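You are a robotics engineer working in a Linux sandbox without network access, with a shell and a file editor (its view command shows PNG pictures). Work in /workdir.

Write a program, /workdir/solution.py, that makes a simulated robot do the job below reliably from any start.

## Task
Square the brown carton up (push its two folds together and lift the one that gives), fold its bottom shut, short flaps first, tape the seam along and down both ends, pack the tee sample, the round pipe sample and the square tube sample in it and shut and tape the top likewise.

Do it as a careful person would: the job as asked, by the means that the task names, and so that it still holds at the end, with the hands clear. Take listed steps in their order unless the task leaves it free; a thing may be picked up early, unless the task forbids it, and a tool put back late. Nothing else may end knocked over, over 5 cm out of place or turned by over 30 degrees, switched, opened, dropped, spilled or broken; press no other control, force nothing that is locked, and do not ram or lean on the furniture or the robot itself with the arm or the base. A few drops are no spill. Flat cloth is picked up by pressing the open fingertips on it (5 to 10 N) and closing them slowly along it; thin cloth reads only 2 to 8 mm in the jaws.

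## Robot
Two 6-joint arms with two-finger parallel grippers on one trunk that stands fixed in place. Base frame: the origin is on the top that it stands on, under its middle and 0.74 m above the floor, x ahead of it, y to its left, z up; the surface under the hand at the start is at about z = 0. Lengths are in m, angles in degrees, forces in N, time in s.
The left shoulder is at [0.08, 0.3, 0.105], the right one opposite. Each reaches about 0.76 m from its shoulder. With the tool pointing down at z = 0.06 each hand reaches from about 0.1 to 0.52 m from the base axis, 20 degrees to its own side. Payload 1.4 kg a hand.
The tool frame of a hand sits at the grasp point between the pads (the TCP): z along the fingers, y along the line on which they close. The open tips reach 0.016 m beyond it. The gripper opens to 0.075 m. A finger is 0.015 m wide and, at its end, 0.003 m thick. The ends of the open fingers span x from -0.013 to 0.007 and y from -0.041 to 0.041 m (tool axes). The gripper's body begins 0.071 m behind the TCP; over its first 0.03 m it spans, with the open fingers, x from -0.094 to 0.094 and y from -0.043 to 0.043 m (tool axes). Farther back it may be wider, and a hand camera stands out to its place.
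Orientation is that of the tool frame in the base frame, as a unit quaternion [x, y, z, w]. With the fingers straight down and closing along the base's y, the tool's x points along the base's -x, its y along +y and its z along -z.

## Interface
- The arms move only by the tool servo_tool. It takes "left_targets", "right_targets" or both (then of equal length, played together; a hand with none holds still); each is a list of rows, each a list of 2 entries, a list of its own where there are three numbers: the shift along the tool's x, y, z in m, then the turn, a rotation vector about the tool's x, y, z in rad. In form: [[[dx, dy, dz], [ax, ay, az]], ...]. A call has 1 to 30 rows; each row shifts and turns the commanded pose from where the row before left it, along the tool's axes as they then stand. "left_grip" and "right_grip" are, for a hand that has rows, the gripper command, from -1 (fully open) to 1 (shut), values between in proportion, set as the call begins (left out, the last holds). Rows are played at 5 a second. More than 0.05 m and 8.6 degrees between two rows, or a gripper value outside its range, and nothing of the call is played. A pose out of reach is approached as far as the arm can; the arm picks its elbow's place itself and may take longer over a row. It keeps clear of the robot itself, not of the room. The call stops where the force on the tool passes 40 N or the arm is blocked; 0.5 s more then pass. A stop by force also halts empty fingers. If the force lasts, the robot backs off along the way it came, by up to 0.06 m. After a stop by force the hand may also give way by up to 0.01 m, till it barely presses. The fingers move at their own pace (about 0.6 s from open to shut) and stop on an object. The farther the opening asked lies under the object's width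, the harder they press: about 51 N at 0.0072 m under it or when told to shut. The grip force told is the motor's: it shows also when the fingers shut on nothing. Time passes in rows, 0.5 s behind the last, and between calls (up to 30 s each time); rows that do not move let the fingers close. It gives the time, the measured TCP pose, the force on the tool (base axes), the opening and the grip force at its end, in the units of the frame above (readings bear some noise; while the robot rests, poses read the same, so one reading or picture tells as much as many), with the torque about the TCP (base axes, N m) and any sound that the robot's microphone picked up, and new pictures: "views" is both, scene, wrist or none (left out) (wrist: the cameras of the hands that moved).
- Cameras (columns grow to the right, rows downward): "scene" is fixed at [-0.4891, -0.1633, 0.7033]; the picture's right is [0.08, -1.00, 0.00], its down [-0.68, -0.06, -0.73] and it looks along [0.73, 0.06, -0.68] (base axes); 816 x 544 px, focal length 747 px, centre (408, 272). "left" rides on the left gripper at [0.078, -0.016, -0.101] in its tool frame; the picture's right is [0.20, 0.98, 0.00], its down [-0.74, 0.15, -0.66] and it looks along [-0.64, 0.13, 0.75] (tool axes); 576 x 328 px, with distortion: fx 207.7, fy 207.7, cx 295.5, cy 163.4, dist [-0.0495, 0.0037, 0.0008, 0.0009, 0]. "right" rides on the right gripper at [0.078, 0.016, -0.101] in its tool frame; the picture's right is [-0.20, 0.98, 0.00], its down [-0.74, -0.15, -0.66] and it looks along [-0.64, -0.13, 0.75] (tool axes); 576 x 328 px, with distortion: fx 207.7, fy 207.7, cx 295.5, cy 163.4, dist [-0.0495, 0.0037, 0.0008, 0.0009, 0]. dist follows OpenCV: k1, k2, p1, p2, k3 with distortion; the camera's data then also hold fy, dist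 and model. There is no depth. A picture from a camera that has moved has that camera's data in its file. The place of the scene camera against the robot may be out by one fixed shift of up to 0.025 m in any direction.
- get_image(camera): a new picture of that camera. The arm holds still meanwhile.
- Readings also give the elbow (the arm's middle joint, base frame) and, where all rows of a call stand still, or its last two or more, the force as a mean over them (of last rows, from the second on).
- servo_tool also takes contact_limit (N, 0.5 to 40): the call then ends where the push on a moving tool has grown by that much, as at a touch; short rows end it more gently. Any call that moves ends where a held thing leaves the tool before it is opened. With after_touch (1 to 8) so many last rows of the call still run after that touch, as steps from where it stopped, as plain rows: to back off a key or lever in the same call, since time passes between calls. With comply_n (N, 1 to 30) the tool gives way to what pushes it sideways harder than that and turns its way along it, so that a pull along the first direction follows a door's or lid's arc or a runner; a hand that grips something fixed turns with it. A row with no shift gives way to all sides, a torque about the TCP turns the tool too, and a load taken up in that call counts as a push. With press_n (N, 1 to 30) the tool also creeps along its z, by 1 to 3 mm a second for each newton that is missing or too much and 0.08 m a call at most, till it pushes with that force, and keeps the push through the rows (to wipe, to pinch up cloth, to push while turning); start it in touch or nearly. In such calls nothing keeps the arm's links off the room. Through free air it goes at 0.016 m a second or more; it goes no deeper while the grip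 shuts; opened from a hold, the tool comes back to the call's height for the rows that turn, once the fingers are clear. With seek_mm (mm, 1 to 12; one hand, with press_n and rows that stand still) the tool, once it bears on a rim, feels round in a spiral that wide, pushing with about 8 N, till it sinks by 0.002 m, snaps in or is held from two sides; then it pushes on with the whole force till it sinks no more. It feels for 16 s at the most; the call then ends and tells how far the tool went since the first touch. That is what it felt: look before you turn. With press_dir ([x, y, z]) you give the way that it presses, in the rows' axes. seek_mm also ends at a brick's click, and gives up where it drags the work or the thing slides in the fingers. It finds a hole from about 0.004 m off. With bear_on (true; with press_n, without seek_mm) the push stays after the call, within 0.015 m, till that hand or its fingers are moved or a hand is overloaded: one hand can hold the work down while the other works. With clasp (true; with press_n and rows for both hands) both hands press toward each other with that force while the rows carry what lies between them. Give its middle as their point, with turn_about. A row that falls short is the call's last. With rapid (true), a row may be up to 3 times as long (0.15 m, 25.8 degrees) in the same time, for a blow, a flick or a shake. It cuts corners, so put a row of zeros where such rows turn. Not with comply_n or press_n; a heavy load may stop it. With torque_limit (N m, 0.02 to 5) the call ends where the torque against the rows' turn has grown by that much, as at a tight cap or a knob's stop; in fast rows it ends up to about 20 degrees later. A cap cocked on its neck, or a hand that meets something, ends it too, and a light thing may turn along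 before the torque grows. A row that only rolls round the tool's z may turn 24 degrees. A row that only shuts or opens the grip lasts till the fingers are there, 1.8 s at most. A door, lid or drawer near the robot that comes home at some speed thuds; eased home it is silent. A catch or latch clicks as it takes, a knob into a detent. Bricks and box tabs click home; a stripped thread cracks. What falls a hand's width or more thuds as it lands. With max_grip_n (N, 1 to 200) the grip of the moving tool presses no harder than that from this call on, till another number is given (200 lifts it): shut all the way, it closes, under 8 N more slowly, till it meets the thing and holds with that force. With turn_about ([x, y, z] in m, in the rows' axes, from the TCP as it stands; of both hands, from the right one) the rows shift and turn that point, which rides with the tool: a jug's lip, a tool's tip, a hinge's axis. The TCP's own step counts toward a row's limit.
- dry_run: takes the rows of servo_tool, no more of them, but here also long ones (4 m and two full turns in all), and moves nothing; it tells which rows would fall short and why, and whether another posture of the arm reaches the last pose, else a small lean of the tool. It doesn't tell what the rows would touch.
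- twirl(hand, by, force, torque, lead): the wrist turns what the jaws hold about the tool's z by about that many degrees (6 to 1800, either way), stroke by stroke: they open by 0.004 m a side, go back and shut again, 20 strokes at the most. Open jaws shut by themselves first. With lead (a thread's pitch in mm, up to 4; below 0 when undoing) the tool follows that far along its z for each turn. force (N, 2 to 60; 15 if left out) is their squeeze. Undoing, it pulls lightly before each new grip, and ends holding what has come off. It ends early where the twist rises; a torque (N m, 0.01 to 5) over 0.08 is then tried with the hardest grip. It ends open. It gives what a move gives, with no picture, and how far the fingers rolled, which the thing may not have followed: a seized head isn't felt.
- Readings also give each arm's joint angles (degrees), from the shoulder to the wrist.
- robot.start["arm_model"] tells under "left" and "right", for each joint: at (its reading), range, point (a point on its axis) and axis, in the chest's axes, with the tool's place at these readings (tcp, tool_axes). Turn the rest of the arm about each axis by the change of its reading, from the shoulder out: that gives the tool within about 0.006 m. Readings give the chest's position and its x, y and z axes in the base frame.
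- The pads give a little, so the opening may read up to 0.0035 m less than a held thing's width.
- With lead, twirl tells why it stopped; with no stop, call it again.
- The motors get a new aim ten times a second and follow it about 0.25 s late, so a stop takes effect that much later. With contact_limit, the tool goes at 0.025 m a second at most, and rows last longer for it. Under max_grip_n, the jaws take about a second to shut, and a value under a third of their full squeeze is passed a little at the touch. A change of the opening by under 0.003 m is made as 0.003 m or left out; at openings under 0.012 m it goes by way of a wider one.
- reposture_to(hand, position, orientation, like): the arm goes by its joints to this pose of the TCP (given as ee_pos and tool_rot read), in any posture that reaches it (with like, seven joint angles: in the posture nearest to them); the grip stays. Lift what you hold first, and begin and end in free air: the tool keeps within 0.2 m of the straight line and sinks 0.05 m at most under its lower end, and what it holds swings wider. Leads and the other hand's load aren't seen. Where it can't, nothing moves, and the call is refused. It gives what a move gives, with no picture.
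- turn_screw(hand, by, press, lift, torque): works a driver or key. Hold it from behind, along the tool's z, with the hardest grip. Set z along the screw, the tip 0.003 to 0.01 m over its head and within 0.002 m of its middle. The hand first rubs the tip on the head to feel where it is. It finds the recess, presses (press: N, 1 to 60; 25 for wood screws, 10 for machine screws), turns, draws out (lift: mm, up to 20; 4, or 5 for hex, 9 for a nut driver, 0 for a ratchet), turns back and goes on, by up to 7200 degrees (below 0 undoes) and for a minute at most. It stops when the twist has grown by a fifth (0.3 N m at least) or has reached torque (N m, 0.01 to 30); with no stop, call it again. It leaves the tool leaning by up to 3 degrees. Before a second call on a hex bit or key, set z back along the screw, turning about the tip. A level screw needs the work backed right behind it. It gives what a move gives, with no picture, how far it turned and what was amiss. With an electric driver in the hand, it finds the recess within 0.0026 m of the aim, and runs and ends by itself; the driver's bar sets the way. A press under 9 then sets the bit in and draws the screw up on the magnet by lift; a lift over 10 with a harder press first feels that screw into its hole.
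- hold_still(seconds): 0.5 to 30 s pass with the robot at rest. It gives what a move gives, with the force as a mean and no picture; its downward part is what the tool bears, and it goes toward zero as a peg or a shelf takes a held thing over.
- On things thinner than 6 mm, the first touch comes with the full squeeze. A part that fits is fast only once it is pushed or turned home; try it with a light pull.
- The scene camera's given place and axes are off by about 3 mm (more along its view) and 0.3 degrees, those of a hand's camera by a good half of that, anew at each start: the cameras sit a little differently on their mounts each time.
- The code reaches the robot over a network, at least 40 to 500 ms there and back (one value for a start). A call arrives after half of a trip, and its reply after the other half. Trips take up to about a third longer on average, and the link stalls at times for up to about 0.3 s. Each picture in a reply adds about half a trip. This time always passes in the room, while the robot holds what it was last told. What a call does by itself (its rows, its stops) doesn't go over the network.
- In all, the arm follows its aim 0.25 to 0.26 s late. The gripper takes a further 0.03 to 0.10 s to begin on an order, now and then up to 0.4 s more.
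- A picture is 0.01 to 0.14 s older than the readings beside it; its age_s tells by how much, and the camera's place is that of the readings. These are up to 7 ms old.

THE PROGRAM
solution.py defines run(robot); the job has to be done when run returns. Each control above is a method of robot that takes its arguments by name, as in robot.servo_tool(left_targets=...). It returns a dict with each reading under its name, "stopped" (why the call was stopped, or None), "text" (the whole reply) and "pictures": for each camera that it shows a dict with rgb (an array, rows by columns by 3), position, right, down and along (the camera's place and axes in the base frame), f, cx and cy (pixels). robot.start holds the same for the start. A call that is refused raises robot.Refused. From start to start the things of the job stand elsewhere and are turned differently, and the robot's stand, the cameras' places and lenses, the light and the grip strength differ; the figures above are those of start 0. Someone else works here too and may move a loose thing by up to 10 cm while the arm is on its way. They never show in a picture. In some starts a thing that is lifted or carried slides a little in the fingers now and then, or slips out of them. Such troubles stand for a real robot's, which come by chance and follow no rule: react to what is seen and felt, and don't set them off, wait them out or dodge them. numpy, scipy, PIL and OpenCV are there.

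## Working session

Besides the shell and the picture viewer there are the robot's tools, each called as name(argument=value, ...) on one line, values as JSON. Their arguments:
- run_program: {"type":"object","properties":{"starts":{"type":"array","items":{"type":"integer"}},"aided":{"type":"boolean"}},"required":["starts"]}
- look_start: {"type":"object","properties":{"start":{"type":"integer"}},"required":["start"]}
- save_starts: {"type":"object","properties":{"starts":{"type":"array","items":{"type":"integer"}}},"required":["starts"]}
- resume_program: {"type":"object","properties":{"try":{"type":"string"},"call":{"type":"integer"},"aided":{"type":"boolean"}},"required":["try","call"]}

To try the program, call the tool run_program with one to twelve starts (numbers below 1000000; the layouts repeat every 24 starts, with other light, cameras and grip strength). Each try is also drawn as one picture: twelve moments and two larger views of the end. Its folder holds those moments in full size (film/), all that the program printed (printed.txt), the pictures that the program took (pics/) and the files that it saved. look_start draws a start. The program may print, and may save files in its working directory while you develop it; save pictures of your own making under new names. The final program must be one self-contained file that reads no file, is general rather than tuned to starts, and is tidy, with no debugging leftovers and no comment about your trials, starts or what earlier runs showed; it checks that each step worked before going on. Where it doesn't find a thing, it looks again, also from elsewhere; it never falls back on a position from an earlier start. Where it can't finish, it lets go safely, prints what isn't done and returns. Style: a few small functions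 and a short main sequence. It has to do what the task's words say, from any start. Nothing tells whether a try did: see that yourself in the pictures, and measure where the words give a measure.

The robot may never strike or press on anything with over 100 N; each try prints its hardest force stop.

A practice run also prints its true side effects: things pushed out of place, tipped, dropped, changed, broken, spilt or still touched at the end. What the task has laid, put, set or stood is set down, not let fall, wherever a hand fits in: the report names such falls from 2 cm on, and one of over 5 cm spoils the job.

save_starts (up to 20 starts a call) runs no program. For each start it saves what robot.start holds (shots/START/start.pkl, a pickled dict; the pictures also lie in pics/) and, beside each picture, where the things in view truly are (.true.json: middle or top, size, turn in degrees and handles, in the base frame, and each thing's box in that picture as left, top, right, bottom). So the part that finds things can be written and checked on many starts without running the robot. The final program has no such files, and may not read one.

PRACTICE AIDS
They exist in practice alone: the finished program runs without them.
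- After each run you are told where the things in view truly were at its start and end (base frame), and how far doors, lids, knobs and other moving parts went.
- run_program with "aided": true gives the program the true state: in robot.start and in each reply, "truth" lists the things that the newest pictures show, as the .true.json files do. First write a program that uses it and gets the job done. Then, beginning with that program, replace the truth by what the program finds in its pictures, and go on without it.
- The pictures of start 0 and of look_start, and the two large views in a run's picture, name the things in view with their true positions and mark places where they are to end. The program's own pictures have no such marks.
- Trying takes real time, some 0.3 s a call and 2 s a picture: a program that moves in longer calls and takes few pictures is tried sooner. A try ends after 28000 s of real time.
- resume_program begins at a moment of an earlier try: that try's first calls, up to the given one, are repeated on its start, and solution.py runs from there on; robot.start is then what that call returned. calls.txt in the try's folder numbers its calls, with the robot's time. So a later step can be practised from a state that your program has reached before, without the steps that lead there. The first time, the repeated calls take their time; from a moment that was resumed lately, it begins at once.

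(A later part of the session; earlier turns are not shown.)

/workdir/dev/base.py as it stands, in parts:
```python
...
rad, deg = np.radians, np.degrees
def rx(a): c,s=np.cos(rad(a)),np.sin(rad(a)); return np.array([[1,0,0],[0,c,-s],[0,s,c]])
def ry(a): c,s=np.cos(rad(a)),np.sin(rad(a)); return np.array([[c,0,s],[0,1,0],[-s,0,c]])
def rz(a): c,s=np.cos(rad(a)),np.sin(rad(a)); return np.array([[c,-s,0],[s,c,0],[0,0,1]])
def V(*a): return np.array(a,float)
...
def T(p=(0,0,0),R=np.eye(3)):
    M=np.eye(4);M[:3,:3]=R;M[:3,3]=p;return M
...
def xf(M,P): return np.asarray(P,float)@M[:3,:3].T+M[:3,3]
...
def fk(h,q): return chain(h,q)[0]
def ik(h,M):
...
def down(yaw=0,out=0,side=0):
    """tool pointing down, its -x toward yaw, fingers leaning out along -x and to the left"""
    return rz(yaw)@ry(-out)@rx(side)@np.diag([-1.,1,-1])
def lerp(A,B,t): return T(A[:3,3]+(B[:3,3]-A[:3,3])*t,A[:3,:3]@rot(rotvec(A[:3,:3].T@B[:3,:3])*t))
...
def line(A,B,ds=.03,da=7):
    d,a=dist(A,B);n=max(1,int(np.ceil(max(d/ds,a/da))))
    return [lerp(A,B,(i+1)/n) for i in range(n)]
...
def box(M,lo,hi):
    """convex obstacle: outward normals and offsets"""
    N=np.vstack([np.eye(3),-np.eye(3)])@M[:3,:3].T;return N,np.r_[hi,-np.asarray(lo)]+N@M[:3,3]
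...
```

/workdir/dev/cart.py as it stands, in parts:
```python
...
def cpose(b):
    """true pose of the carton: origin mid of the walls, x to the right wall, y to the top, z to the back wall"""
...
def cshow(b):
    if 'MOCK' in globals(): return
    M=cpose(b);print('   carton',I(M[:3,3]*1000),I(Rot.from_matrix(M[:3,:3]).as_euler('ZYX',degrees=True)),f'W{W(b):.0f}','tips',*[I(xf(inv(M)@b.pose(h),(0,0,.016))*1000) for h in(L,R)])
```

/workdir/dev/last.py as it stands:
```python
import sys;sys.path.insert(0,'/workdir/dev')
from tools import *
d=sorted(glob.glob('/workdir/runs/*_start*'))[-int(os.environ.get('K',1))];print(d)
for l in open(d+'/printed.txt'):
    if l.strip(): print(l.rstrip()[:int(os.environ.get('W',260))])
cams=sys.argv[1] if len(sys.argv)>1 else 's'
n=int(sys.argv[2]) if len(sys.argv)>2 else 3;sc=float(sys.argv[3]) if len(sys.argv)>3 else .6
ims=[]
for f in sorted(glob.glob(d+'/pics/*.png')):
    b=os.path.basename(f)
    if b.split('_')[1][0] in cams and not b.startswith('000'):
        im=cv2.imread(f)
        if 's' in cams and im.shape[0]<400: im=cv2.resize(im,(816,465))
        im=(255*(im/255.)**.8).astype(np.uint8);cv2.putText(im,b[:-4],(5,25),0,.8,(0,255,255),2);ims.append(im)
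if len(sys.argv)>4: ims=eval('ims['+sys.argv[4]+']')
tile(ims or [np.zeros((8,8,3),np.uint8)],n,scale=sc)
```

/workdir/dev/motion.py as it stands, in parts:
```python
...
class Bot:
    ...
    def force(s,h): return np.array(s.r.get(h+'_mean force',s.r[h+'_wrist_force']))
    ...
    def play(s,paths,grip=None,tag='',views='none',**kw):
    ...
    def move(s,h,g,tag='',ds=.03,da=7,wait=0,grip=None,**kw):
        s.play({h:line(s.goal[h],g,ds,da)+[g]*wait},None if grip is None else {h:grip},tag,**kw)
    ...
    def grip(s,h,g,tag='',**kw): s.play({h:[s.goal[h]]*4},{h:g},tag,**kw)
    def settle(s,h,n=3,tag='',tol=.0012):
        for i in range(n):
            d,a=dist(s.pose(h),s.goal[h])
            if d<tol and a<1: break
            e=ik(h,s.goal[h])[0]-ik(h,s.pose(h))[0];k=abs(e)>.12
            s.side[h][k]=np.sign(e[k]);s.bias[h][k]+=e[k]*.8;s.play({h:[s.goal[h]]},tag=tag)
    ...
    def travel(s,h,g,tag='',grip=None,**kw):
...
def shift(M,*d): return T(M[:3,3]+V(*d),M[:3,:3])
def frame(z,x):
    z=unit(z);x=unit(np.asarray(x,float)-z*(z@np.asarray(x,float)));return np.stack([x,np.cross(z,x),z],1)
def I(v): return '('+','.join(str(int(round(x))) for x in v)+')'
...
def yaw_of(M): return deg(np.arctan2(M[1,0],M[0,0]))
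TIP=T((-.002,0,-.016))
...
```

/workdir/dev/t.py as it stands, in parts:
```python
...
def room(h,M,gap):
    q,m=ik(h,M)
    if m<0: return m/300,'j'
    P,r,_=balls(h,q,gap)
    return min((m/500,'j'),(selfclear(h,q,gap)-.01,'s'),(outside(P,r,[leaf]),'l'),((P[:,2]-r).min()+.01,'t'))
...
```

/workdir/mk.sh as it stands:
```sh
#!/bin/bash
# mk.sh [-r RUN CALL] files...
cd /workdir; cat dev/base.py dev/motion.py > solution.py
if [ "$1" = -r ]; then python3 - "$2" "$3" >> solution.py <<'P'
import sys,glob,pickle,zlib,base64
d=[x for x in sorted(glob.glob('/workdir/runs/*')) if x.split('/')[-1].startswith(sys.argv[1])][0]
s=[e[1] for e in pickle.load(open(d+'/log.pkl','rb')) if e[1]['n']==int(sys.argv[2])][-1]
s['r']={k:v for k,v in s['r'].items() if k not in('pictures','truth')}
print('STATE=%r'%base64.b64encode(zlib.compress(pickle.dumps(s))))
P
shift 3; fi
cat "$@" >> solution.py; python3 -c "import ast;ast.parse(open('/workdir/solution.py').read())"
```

```bash
cd /workdir; cat dev/p19.py; echo ------; cat dev/p17.py; echo; grep -v '^\s*$' runs/035_start12/printed.txt | cut -c1-200 | head -30; grep -v '^\s*$' runs/042_start12/printed.txt | cut -c1-220 | head -40
```

```text
P0=V(0,0,.016)
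def cnow(b,G,z):
    if 'MOCK' in globals(): return G
    M=cpose(b);cshow(b);return T(M[:3,3]*(1,1,0)+(0,0,z),rz(yaw_of(M)))
def fit(b,h,M):
    q,m=ik(h,M);return min(m/400,b.room(h,q,skip=('carton',))) if m>0 else m-1
def job(b):
    G=T((.30,-.26,.079),rz(-77));sg={L:-1,R:1};y0,z0=.005,.012;b.quiet=False
    C=cnow(b,T((.265,-.192,.079),rz(-62)),.079);b.world['carton']=box(C,(-.114,-.126,-.079),(.114,.126,.079))
    at=lambda a,d:G@T((0,0,.126*np.sin(rad(a))+.079*np.cos(rad(a))-.079+d),rx(-a))
    opts=[(min(fit(b,L,c@T((-.114-d,y0,z0),rx(p)@ry(90+t))@TIP) for c,d in((C,.025),(at(45,.03),0),(at(90,0),0))),p,t) for p in range(40,140,10) for t in range(-25,30,5)]
    k,p,t=max(opts);print(k,p,t)
    def both(h,C,d=0): return C@T((-.114-d,y0,z0),rx(p)@ry(90+t))@TIP if h==L else T(xf(C,(.119+d,y0,z0+.004)),rz(yaw_of(C))@rx(56)@ry(33)@down(-90))@TIP
    off={L:V(0,0,0),R:V(0,0,0)}
    def go(Cs,F,tag,w=1.3,**kw):
        u=Cs[-1][:3,0];b.push={L:[(u*F+(0,0,w),P0)],R:[(-u*F+(0,0,w),P0)]}
        b.play({h:[shift(both(h,c),*off[h]) for c in Cs] for h in(L,R)},tag=tag,**kw);cshow(b)
        for h in off: e=xf(both(h,Cs[-1]),P0)-xf(b.pose(h),P0);off[h]+=.5*(e-u*(e@u))
    b.travel(L,both(L,C,.025),'pre',grip=-.8)
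    b.play({h:line(b.goal[h],both(h,C),.006) for h in sg},tag='in')
    go([C]*4,7,'clasp',0)
    go(line(C,shift(C,0,0,.025),.005,2),7,'lift')
    go(line(shift(C,0,0,.025),shift(G,0,0,.03),.008,2),7,'carry')
    for a in range(0,90,15): go([at(k,.03-k*.0001) for k in range(a+3,a+16,3)],7,f'turn{a+15}',views='scene' if a%30 else 'none')
    go(line(at(90,.022),at(90,-.002),.004)+[at(90,-.002)]*2,7,'down',.5)
    b.push={L:[],R:[]};b.play({h:[b.goal[h]]*2+line(b.goal[h],both(h,at(90,0),.025),.006) for h in sg},tag='out',views='scene');cshow(b)
------
P0=V(0,0,.016)
def cnow(b,G,z):
    if 'MOCK' in globals(): return G
    M=cpose(b);cshow(b);return T(M[:3,3]*(1,1,0)+(0,0,z),rz(yaw_of(M)))
def job(b):
    G=T((.30,-.26,.079),rz(-77));sg={L:-1,R:1};y0,z0=.005,.02
    C=cnow(b,T((.285,-.213,.079),rz(-68)),.079);b.world['carton']=box(C,(-.114,-.126,-.079),(.114,.126,.079))
    def both(h,C,d=0): return C@T((-.114-d,y0,z0),rx(70)@ry(116))@TIP if h==L else T(xf(C,(.116+d,y0,z0)),rz(yaw_of(C))@rx(56)@ry(37)@down(-90))@TIP
    def go(Cs,F,tag,**kw):
        u=Cs[-1][:3,0];b.push={L:[(u*F,P0)],R:[(-u*F,P0)]}
        b.play({h:[both(h,c) for c in Cs] for h in(L,R)},tag=tag,**kw);cshow(b)
    b.travel(R,both(R,C,.025),'pre');b.travel(L,both(L,C,.025),'pre',grip=-.8)
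    b.play({h:line(b.goal[h],both(h,C),.006) for h in sg},tag='in')
    go([C]*4,5,'clasp',views='both')
    go(line(C,shift(C,0,0,.015),.005,2),5,'lift')
    go(line(shift(C,0,0,.015),shift(G,0,0,.015),.008,2),5,'carry')
    at=lambda a,d:G@T((0,0,.126*np.sin(rad(a))+.079*np.cos(rad(a))-.079+d),rx(-a))
    for a in range(0,90,15): go([at(k,.012) for k in range(a+3,a+16,3)],5,f'turn{a+15}',views='scene' if a%30 else 'none')
    go(line(at(90,.012),at(90,-.002),.004)+[at(90,-.002)]*2,5,'down')
    b.push={L:[],R:[]};b.play({h:[b.goal[h]]*2+line(b.goal[h],both(h,at(90,0),.025),.006) for h in sg},tag='out',views='scene');cshow(b)

   carton (287,-212,79) (-67,0,0) W88 tips (-115,5,25) (122,1,15)
#103 ease t195 |l p(235,-93,106) e(1,3,4) a(0,0,0) F(-4,12,4) g68 |r p(330,-338,101) e(4,-6,-3) a(0,-1,-2) F(3,-11,-2) g0 W87.6 B1/-0/0/-1 T1/-0/0/0 C(287,-209,2)y-67t0
   carton (288,-212,79) (-67,0,0) W88 tips (-116,5,24) (123,1,16)
#104 up1 t196 |l p(236,-93,107) e(2,3,-5) a(1,0,0) F(-2,4,-6) g68 |r p(331,-338,112) e(5,-6,-3) a(0,0,-2) F(0,-5,-5) g0 W84.1 B1/-0/0/-1 T1/-0/0/0 C(286,-208,7)y-67t3
   carton (288,-212,84) (-67,-3,0) W84 tips (-114,5,26) (124,1,15)
#105 up2 t197 |l p(236,-91,115) e(2,4,-14) a(3,0,0) F(-2,5,-7) g68 |r p(329,-336,122) e(3,-4,-2) a(1,0,-2) F(0,-5,-4) g0 W80.7 B1/-0/0/-1 T1/-0/0/0 C(285,-203,16)y-67t4
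   carton (287,-209,93) (-67,-4,0) W81 tips (-112,5,27) (125,1,15)
#106 up3 t199 |l p(236,-91,132) e(2,4,-15) a(4,0,0) F(-2,5,-7) g68 |r p(330,-336,132) e(4,-4,-2) a(1,0,-2) F(1,-5,-4) g0 W82.4 B1/-0/0/-1 T1/-0/0/0 C(285,-202,29)y-67t2
   carton (287,-209,106) (-67,-2,1) W82 tips (-113,5,27) (125,2,15)
#107 up4 t200 |l p(236,-91,144) e(2,5,-16) a(4,0,0) F(-2,4,-7) g68 |r p(330,-336,141) e(4,-4,-2) a(1,0,-2) F(1,-4,-5) g0 W82.8 B1/-0/0/-1 T1/-0/0/0 C(285,-202,40)y-67t1
   carton (288,-209,116) (-67,-1,1) W83 tips (-114,5,27) (125,1,15)
#108 up5 t201 |l p(237,-91,157) e(2,4,-15) a(4,0,0) F(-2,5,-7) g68 |r p(331,-336,151) e(5,-5,-3) a(1,0,-2) F(1,-4,-5) g0 W83.9 B1/-0/0/-1 T1/-0/0/0 C(285,-203,51)y-67t1
   carton (288,-210,127) (-67,0,1) W84 tips (-114,6,27) (124,2,16)
#109 up6 t202 |l p(237,-92,166) e(3,4,-15) a(3,0,0) F(-2,4,-7) g68 |r p(331,-336,161) e(5,-5,-3) a(1,0,-2) F(2,-3,-4) g0 W83.9 B1/-0/0/-1 T1/-0/0/0 C(286,-203,60)y-67t1
   carton (288,-210,137) (-67,-1,1) W84 tips (-114,6,27) (124,2,16)
#110 up7 t203 |l p(237,-92,176) e(3,3,-14) a(3,0,0) F(-2,5,-6) g68 |r p(332,-337,170) e(6,-5,-4) a(0,-1,-2) F(0,-4,-5) g0 W84.1 B1/-0/0/-1 T1/-0/0/0 C(286,-204,70)y-67t1
   carton (288,-211,147) (-67,0,0) W84 tips (-115,6,27) (124,2,16)
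#111 turn0 t205 |l p(246,-92,184) e(1,-1,-7) a(1,0,0) F(-2,1,-5) g68 |r p(333,-332,172) e(3,-2,-2) a(0,-1,0) F(0,-4,-4) g0 W78.5 B1/0/0/-1 T1/-0/0/0 C(287,-213,35)y-60t13
   carton (280,-215,112) (-60,-12,5) W78 tips (-93,43,85) (128,3,26)
#112 turn1 t207 |l p(254,-90,181) e(0,-2,-5) a(1,0,0) F(-1,1,-6) g68 |r p(336,-330,171) e(1,-2,-1) a(0,0,-1) F(0,-6,-1) g0 W77.5 B1/0/0/-1 T1/-0/1/0 C(283,-211,24)y-62t12
   carton (284,-211,101) (-62,-12,0) W78 tips (-89,33,95) (131,3,36)
#113 turn2 t208 |l p(263,-86,175) e(1,-1,-6) a(1,0,0) F(-2,1,-5) g68 |r p(338,-327,167) e(0,-1,-2) a(0,0,0) F(1,-6,2) g0 W77.3 B1/0/0/-1 T1/-0/1/0 C(284,-207,23)y-62t11
   carton (284,-209,100) (-62,-11,0) W77 tips (-89,41,87) (130,3,36)
#114 turn3 t210 |l p(272,-81,171) e(4,0,-2) a(0,-1,0) F(-2,2,-3) g68 |r p(340,-326,164) e(-1,0,-2) a(0,1,0) F(0,-5,2) g0 W77.1 B1/0/0/-1 T1/-0/1/0 C(283,-204,21)y-62t10
   carton (286,-207,98) (-62,-10,-1) W77 tips (-90,45,84) (130,3,37)
#115 turn4 t211 |l p(280,-80,174) e(6,0,12) a(-2,-2,1) F(-3,3,3) g68 |r p(341,-325,160) e(-2,0,-1) a(0,0,0) F(0,-3,3) g0 W77.3 B1/0/0/-1 T2/-0/2/0 C(282,-202,20)y-63t9
   carton (287,-205,97) (-63,-9,-2) W77 tips (-88,46,88) (130,3,37)
#116 turn5 t213 |l p(288,-82,179) e(13,-4,27) a(-4,-4,1) F(-2,2,7) g68 |r p(344,-328,156) e(1,-3,-1) a(-1,0,-1) F(0,-5,2) g0 W73.8 B1/0/0/-1 T2/-0/2/0 C(282,-196,19)y-64t8
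   carton (290,-204,95) (-64,-8,-2) W74 tips (-83,46,93) (132,4,36)
END call 116
   carton (288,-211,147) (-67,0,0) W84 tips (-115,6,27) (124,2,16)
   carton (296,-204,124) (-69,1,0) W87 tips (-115,5,26) (123,2,15)
112 5 (-4,9,-6) (2,-9,2)   carton (294,-203,120) (-69,-1,-5) W85 tips (-113,3,27) (123,2,14)
113 5 (-3,6,-5) (3,-5,2)   carton (288,-204,100) (-65,-11,0) W73 tips (-94,12,66) (126,1,12)
114 3 (-4,6,-5) (2,-6,2)   carton (283,-206,100) (-62,-12,0) W66 tips (-87,15,69) (127,1,11)
END call 114
```

```bash
cd /workdir; grep -v '^\s*$' runs/035_start12/printed.txt | cut -c1-200 | head -3; tail -n 12 runs/035_start12/calls.txt | cut -c1-150; sed -n '95,106p' runs/035_start12/calls.txt | cut -c1-150; grep -v '^\s*$' runs/034_start12/printed.txt | cut -c1-200 | head -12; cat dev/p18.py
```

```text
   carton (287,-212,79) (-67,0,0) W88 tips (-115,5,25) (122,1,15)
#103 ease t195 |l p(235,-93,106) e(1,3,4) a(0,0,0) F(-4,12,4) g68 |r p(330,-338,101) e(4,-6,-3) a(0,-1,-2) F(3,-11,-2) g0 W87.6 B1/-0/0/-1 T1/-0/0/0 C(287,-209,2)y-67t0
   carton (288,-212,79) (-67,0,0) W88 tips (-116,5,24) (123,1,16)
105 197.4 s servo_tool
106 198.7 s servo_tool
107 199.9 s servo_tool
108 201.1 s servo_tool
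109 202.2 s servo_tool
110 203.4 s servo_tool
111 205.0 s servo_tool
112 206.6 s servo_tool
113 208.2 s servo_tool
114 209.8 s servo_tool
115 211.4 s servo_tool
116 213.0 s servo_tool
95 169.4 s servo_tool
96 173.3 s servo_tool
97 175.4 s servo_tool
98 182.2 s servo_tool
99 184.6 s servo_tool
100 190.8 s servo_tool
101 192.4 s servo_tool
102 193.8 s servo_tool
103 195.1 s servo_tool
104 196.0 s servo_tool
105 197.4 s servo_tool
106 198.7 s servo_tool
   carton (285,-213,78) (-68,2,0) W83
#99 pre t185 |r p(334,-355,104) e(-2,0,-1) a(0,0,0) F(1,-1,2) g0 W83.1 B1/-0/0/-1 T1/-0/0/0 C(282,-205,2)y-68t0
#100 pre t191 |l p(225,-73,100) e(0,0,-2) a(0,1,0) F(1,-1,4) g68 W83.1 B1/-0/0/-1 T1/-0/0/0 C(282,-205,2)y-68t0
#101 in t192 |l p(235,-92,106) e(1,3,4) a(0,0,0) F(-3,10,2) g68 |r p(329,-338,102) e(3,-6,-2) a(0,0,-1) F(2,-9,-2) g0 W87.7 B1/-0/0/-1 T1/-0/0/0 C(286,-209,2)y-67t0
#102 clasp t194 |l p(235,-94,106) e(1,2,4) a(0,0,0) F(-4,15,4) g68 |r p(329,-337,101) e(3,-5,-4) a(0,0,-2) F(3,-13,-2) g0 W87.6 B1/-0/0/-1 T1/-0/0/0 C(286,-209,2)y-67t0
   carton (287,-212,79) (-67,1,0) W88
#103 lift t195 |l p(236,-93,108) e(1,3,-9) a(2,0,0) F(-2,7,-7) g68 |r p(329,-336,117) e(3,-5,-2) a(1,1,-2) F(1,-7,-4) g0 W81.4 B1/-0/0/-1 T1/-0/0/0 C(285,-206,10)y-67t4
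   carton (287,-211,87) (-67,-1,0) W81
#104 carry t197 |l p(272,-129,112) e(3,7,-5) a(1,0,1) F(-4,14,2) g68 |r p(322,-386,120) e(1,-2,1) a(0,-1,0) F(2,1,-1) g0 W83.0 B1/-0/0/-1 T1/-0/0/0 C(299,-249,14)y-77t5
   carton (302,-252,91) (-78,-2,-2) W83
#105 turn15 t199 |l p(275,-135,138) e(1,0,-6) a(1,0,0) F(-2,6,-5) g68 |r p(327,-384,142) e(0,-1,-2) a(1,0,0) F(0,-6,-4) g0 W75.1 B1/-0/0/-1 T1/-0/1/0 C(304,-248,23)y-77t11
   carton (305,-253,99) (-77,-6,0) W75
def job(b):
    cshow(b);b.look(R);b.look(L);cshow(b)
```

```bash
cd /workdir; cat > dev/p20.py <<'E'
P0=V(0,0,.016)
def job(b):
    G=T((.30,-.26,.079),rz(-77));sg={L:-1,R:1};y0,z0=.005,.02;b.quiet=True
    C=T((.287,-.212,.079),rz(-67))
    def both(h,C,d=0): return C@T((-.114-d,y0,z0),rx(70)@ry(116))@TIP if h==L else T(xf(C,(.12+d,y0,z0)),rz(yaw_of(C))@rx(56)@ry(37)@down(-90))@TIP
    def go(Cs,F,tag,**kw):
        u=Cs[-1][:3,0];b.push={L:[(u*F,P0)],R:[(-u*F,P0)]}
        b.play({h:[both(h,c) for c in Cs] for h in(L,R)},tag=tag,**kw);print(b.n,tag,I(b.force(L)),I(b.force(R)),end='');cshow(b)
    go([C]*2,7,'clasp')
    go(line(C,G,.008,2),7,'slide')
    at=lambda a,d:G@T((0,a*.0008,.126*np.sin(rad(a))+.079*np.cos(rad(a))-.079+d),rx(-a))
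    for a in range(0,90,10): go([at(k,0) for k in np.arange(a+2.5,a+10.1,2.5)],7,f'turn{a+10}',views='scene' if a%30==20 else 'none')
    b.push={L:[],R:[]};b.play({h:[b.goal[h]]*2+line(b.goal[h],both(h,at(90,0),.025),.006) for h in sg},tag='out',views='scene');cshow(b)
E
./mk.sh -r 035 103 dev/cart.py dev/p20.py; python3 dev/mock.py 12
```

```text
104 clasp (-4,12,4) (3,-11,-2)105 slide (-4,12,4) (3,-11,-2)106 turn10 (-4,12,4) (3,-11,-2)107 turn20 (-4,12,4) (3,-11,-2)108 turn30 (-4,12,4) (3,-11,-2)109 turn40 (-4,12,4) (3,-11,-2)110 turn50 (-4,1
```

resume_program(try="035_start12", call=103, aided=true)

```text
start 12: the program ran to its end; ended at 213 s after 12 calls; force stops 0; side effects: lab carton back top is still touched; lab carton left top is still touched; picture: runs/044_start12/film.png
truly, at the start (base frame, m): tee sample middle [0.763, -0.298, 0.018], turned 95.0 degrees; brown carton inside top [0.145, -0.155, 0.079], turned -72.0 degrees; round pipe sample middle [0.749, -0.124, 0.019], turned 77.0 degrees; square tube sample middle [0.68, -0.454, 0.015], turned -110.0 degrees; brown carton back top flap middle [0.318, -0.257, 0.011], turned to 0.0 degrees (shut 90.0, open 0.0); brown carton back wall middle [0.233, -0.284, 0.011], turned to 178.0 degrees (shut 90.0, open 0.0); red tape gun middle [0.471, -0.48, 0.029], turned 50.0 degrees; leaflet middle [0.466, 0.017, 0.133], turned -43.0 degrees; brown carton front top flap middle [0.273, -0.114, 0.002], turned to 0.0 degrees (shut 90.0, open 0.0); brown carton back bottom flap middle [0.149, -0.311, 0.011], turned to 0.0 degrees (shut 90.0, open 0.0); brown carton left top flap middle [0.258, -0.082, 0.008], turned to 0.0 degrees (shut 90.0, open 0.0); brown carton left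 wall middle [0.177, -0.108, 0.008], turned to 2.0 degrees (shut 90.0, open 0.0); brown carton front bottom flap middle [0.103, -0.168, 0.002], turned to 0.0 degrees (shut 90.0, open 0.0); brown carton left bottom flap middle [0.096, -0.133, 0.008], turned to 0.0 degrees (shut 90.0, open 0.0)
truly, at the end (base frame, m): brown carton middle [0.296, -0.159, 0.004], turned -58.0 degrees; tee sample middle [0.763, -0.298, 0.018], turned 95.0 degrees; brown carton inside top [0.261, -0.181, 0.082], turned -58.0 degrees; round pipe sample middle [0.749, -0.124, 0.019], turned 77.0 degrees; square tube sample middle [0.68, -0.454, 0.015], turned -110.0 degrees; brown carton left top flap middle [0.339, -0.065, 0.055], turned to -0.5 degrees (shut 90.0, open 0.0); brown carton right wall middle [0.387, -0.299, 0.055], turned to 42.6 degrees (shut 90.0, open 0.0); brown carton left wall middle [0.268, -0.111, 0.058], turned to 42.6 degrees (shut 90.0, open 0.0); brown carton front top flap middle [0.371, -0.112, 0.002], turned to 2.3 degrees (shut 90.0, open 0.0); brown carton right bottom flap middle [0.315, -0.344, 0.059], turned to 1.3 degrees (shut 90.0, open 0.0); brown carton back top flap middle [0.434, -0.203, 0.104], turned to 2.6 degrees (shut 90.0, open 0.0); red tape gun middle [0.471, -0.48, 0.029], turned 50.0 degrees; brown carton back wall middle [0.359, -0.25, 0.109], turned to 137.4 degrees (shut 90.0, open 0.0); brown carton right top flap middle [0.459, -0.253, 0.052], turned to -0.1 degrees (shut 90.0, open 0.0); leaflet middle [0.475, 0.018, 0.133], turned -45.0 degrees; brown carton back bottom flap middle [0.284, -0.298, 0.113], turned to -0.6 degrees (shut 90.0, open 0.0)
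truly, parts that move: brown carton back top flap turns from 90 (shut) to 0 (open) degrees: 0 at the start, 0 to 5.8 on the way, 2.6 at the end; brown carton back wall turns from 90 (shut) to 0 (open) degrees: 178 at the start, 92.4 to 178 on the way, 137.4 at the end; brown carton front top flap turns from 90 (shut) to 0 (open) degrees: 0 at the start, 0 to 2.8 on the way, 2.3 at the end; brown carton back bottom flap turns from 90 (shut) to 0 (open) degrees: 0 at the start, -0.7 to 0 on the way, -0.6 at the end; brown carton left top flap turns from 90 (shut) to 0 (open) degrees: 0 at the start, -0.5 to 1.4 on the way, -0.5 at the end; brown carton left wall turns from 90 (shut) to 0 (open) degrees: 2 at the start, 2 to 87.6 on the way, 42.6 at the end; brown carton front bottom flap turns from 90 (shut) to 0 (open) degrees: 0 at the start, 0 to 1.1 on the way, 1 at the end; brown carton left bottom flap turns from 90 (shut) to 0 (open) degrees: 0 at the start, 0 to 1.1 on the way, 1 at the end
```

```bash
cd /workdir; W=150 python3 dev/last.py s 2 .7
```

```text
/workdir/runs/044_start12
104 clasp (-2,14,2) (-1,-2,0)   carton (291,-213,82) (-66,-2,0) W86 tips (-114,2,25) (123,1,13)
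105 slide (-6,15,2) (1,-1,1)   carton (303,-255,82) (-77,-2,0) W87 tips (-112,2,28) (126,0,13)
106 turn10 (-3,8,-6) (0,-8,-4)   carton (312,-253,95) (-78,-2,-8) W87 tips (-110,1,27) (125,2,14)
107 turn20 (-2,6,-5) (0,-8,-4)   carton (317,-253,97) (-74,-10,0) W74 tips (-97,10,55) (128,1,13)
108 turn30 (-3,3,-6) (0,-6,-4)   carton (316,-248,101) (-69,-14,0) W60 tips (-74,22,76) (130,0,11)
109 turn40 (-3,4,-4) (-1,-6,-3)   carton (321,-245,104) (-67,-15,0) W60 tips (-63,30,86) (130,0,12)
110 turn50 (-5,6,-1) (-1,-2,-4)   carton (324,-232,91) (-67,-7,0) W74 tips (-55,33,107) (134,1,42)
111 turn60 (-6,7,-3) (-4,0,-2)   carton (322,-225,77) (-66,0,0) W80 tips (-59,47,109) (134,8,70)
112 turn70 (-7,6,-2) (0,-3,3)   carton (322,-225,77) (-66,0,0) W80 tips (-57,58,101) (135,16,67)
113 turn80 (-6,6,-1) (-1,-2,3)   carton (325,-228,78) (-66,0,-1) W77 tips (-59,65,97) (133,22,55)
114 turn90 (-7,6,1) (0,-3,4)   carton (327,-231,78) (-66,0,-2) W74 tips (-55,76,94) (132,28,43)
   carton (327,-205,57) (-57,0,-2) W43 tips (-56,81,76) (198,-18,65)
END call 115
```

View /workdir/viz/a.png

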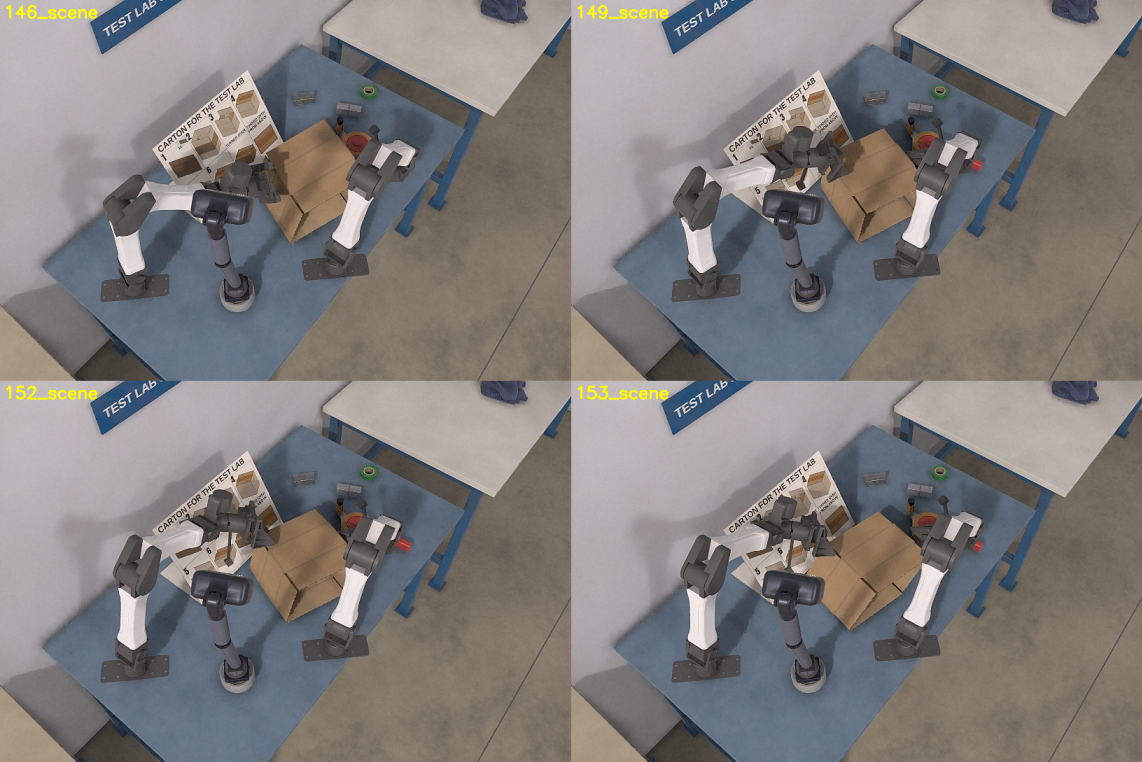

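```bash
cd /workdir
cat > dev/p21.py <<'E'
P0=V(0,0,.016)
def cnow(b,G,z):
    if 'MOCK' in globals(): return G
    M=cpose(b);cshow(b);return T(M[:3,3]*(1,1,0)+(0,0,z),rz(yaw_of(M)))
def fit(b,h,M,skip=()):
    q,m=ik(h,M);return min(m/400,b.room(h,q,skip)) if m>0 else m-1
def job(b):
    b.quiet=False;b.push={L:[],R:[]}
    C=cnow(b,T((.285,-.213,.079),rz(-68)),.079);u=C[:3,0]
    b.play({L:line(b.goal[L],shift(b.goal[L],*(-u*.03))),R:line(b.goal[R],shift(b.goal[R],*(u*.03)))},tag='out',views='scene')
    C=cnow(b,C,.079);u=C[:3,0];b.world['carton']=box(C,(-.114,-.126,-.079),(.114,.126,.079))
    H=V(0,-.05,.077)
    def pin(B,x,phi=0): return B@T(H,rx(-phi))@T((x,-.055,0),frame((1,0,0),(0,-1,0)))
    back=lambda d,a,t,r:C@T((.114+d,-.08,.045),rx(a)@ry(t)@down(r))@TIP
    k,*o=max((fit(b,R,back(.02,a,t,r))+0*a,a,t,r) for a in range(-40,60,10) for t in(35,40) for r in(90,-90));print(k,o)
    b.travel(R,back(.025,*o),'back',grip=1);b.travel(L,pin(C,-.15),'pre',grip=.1);b.settle(L)
    b.move(R,back(.002,*o),'at',ds=.008)
    b.move(L,pin(C,-.092),'in',ds=.006,views='both');cshow(b)
    b.grip(L,1,'grip');cshow(b);b.move(R,back(.04,*o),'away');b.travel(R,fk(R,V(-50,10,90,60,0,0)),'away')
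    G=T((.31,-.20,.079),rz(-55))
    at=lambda a,d:lerp(C,G,a/90)@T((0,0,.126*np.sin(rad(a))+.079*np.cos(rad(a))-.079+d),rx(-a))
    b.push[L]=[(V(0,0,1.5),V(0,0,.09))]
    for a in range(0,90,15):
        b.play({L:[pin(at(k,.01*min(1,k/15)),-.092,25*k/90) for k in range(a+3,a+16,3)]},tag=f'turn{a+15}',views='scene' if a%30 else 'none');cshow(b)
    b.play({L:[pin(at(90,.01-.012*t),-.092,25*(1-t)) for t in np.linspace(0,1,8)]},tag='down');cshow(b)
    b.push[L]=[];b.grip(L,.1,'open');b.move(L,pin(at(90,0),-.16),'out',ds=.01,views='scene');cshow(b)
E
./mk.sh -r 035 103 dev/cart.py dev/p21.py; python3 dev/mock.py 12 v | cut -c1-100
```

```text
#104 out t196 |l p(221,-64,102) e(-2,4,0) a(-1,0,0) F(-4,12,4) g68 |r p(336,-363,105) e(-1,-3,0) a(0
-4.3673230511532495 [50, 35, -90]
ABORT out of reach right back -3.7 [-64.  13. 120.  92. -42.  59.]
END call 104
```

```bash
cd /workdir; python3 - <<'E'
s=open('dev/p21.py').read()
s=s.replace("C@T((.114+d,-.08,.045),rx(a)@ry(t)@down(r))@TIP","C@T((.119+d,-.07,.055),rx(a)@ry(t)@down(r))@TIP").replace("for a in range(-40,60,10) for t in(35,40) for r in(90,-90)","for a in range(-20,30,10) for t in(0,-10) for r in(90,-90)")
open('dev/p21.py','w').write(s)
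E
./mk.sh -r 035 103 dev/cart.py dev/p21.py; python3 dev/mock.py 12 v | cut -c1-100
```

```text
#104 out t196 |l p(221,-64,102) e(-2,4,0) a(-1,0,0) F(-4,12,4) g68 |r p(336,-363,105) e(-1,-3,0) a(0
0.009463189630524223 [20, 0, 90]
#105 back t202 |r p(264,-372,146) e(-7,2,-3) a(0,1,1) F(3,-11,-2) g0 W87.6 B1/-0/0/-1 T1/-0/0/0 C(28
#107 pre t211 |l p(127,-118,162) e(-5,-4,6) a(-1,-1,-1) F(-4,12,4) g34 W87.6 B1/-0/0/-1 T1/-0/0/0 C(
#111 at t214 |r p(254,-351,146) e(-8,2,-4) a(0,2,-1) F(3,-11,-2) g0 W87.6 B1/-0/0/-1 T1/-0/0/0 C(287
#112 in t217 |l p(158,-167,151) e(5,0,-5) a(1,2,0) F(-4,12,4) g34 W87.6 B1/-0/0/-1 T1/-0/0/0 C(287,-
#113 grip t218 |l p(158,-167,151) e(5,0,-5) a(1,2,0) F(-4,12,4) g0 W87.6 B1/-0/0/-1 T1/-0/0/0 C(287,
#114 away t219 |r p(278,-388,152) e(1,0,3) a(0,0,1) F(3,-11,-2) g0 W87.6 B1/-0/0/-1 T1/-0/0/0 C(287,
#115 away t222 |r p(292,-583,143) e(2,-9,3) a(-1,-1,-1) F(3,-11,-2) g0 W87.6 B1/-0/0/-1 T1/-0/0/0 C(
#116 turn15 t223 |l p(183,-157,248) e(5,3,24) a(-4,1,0) F(-4,12,4) g0 W87.6 B1/-0/0/-1 T1/-0/0/0 C(2
ABORT out of reach left -2.7 [ -71.   -0.  138.  -47.   -6. -121.]
END call 116
```

```bash
cd /workdir; cat > dev/p21.py <<'E'
P0=V(0,0,.016)
def cnow(b,G,z):
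    if 'MOCK' in globals(): return G
    M=cpose(b);cshow(b);return T(M[:3,3]*(1,1,0)+(0,0,z),rz(yaw_of(M)))
def fit(b,h,M,skip=()):
    q,m=ik(h,M);return min(m/400,b.room(h,q,skip)) if m>0 else m-1
def job(b):
    b.quiet=False;G=T((.335,-.265,.079),rz(-81));y0,z0=.005,.02
    C=T((.287,-.212,.079),rz(-67))
    def both(h,C,d=0): return C@T((-.114-d,y0,z0),rx(70)@ry(116))@TIP if h==L else T(xf(C,(.12+d,y0,z0)),rz(yaw_of(C))@rx(56)@ry(37)@down(-90))@TIP
    u=G[:3,0];b.push={L:[(u*3,P0)],R:[(-u*3,P0)]}
    b.play({h:[both(h,c) for c in line(C,G,.008,2)] for h in(L,R)},tag='slide');b.push={L:[],R:[]}
    b.play({h:line(b.goal[h],both(h,G,.03),.01) for h in(L,R)},tag='out',views='scene')
    C=cnow(b,G,.079);u=C[:3,0];b.world['carton']=box(C,(-.114,-.126,-.079),(.114,.126,.079))
    b.travel(R,fk(R,V(-65,35,70,60,0,0)),'away')
    H=V(0,-.05,.077);ps=60
    def pin(B,d=0,phi=0): return B@T(H,rx(-phi))@T((-.04,-.055-d,0),rz(-ps)@frame((0,1,0),(-1,0,0)))@T((0,0,-d))
    b.travel(L,pin(C,.028),'pre',grip=0);b.settle(L)
    b.move(L,pin(C),'in',ds=.01,views='both');cshow(b)
    b.grip(L,1,'grip');cshow(b)
    G=T((.33,-.23,.079),rz(-60))
    at=lambda a,d:lerp(C,G,(a/90)**2)@T((0,0,.126*np.sin(rad(a))+.079*np.cos(rad(a))-.079+d),rx(-a))
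    b.push[L]=[(V(0,0,1.5),V(0,0,.09))]
    for a in range(0,90,15):
        b.play({L:[pin(at(k,.01*min(1,k/15)),0,25*k/90) for k in range(a+3,a+16,3)]},tag=f'turn{a+15}',views='scene' if a%30 else 'none');cshow(b)
    b.play({L:[pin(at(90,.01-.012*t),0,25*(1-t)) for t in np.linspace(0,1,8)]},tag='down');cshow(b)
    b.push[L]=[];b.grip(L,0,'open');b.move(L,pin(at(90,0),.03),'out',ds=.01,views='scene');cshow(b)
E
./mk.sh -r 035 103 dev/cart.py dev/p21.py; python3 dev/mock.py 12 v | cut -c1-100
```

```text
#104 slide t197 |l p(309,-151,108) e(-3,-11,6) a(-1,-1,-3) F(-4,12,4) g68 |r p(349,-394,107) e(1,0,3
#105 out t199 |l p(308,-107,104) e(0,3,2) a(0,-1,0) F(-4,12,4) g68 |r p(352,-427,104) e(-1,-3,0) a(0
#106 away t205 |r p(253,-699,65) e(5,3,-7) a(1,-1,0) F(3,-11,-2) g0 W87.6 B1/-0/0/-1 T1/-0/0/0 C(287
ABORT no way left pre 0.020 0.007
END call 106
```

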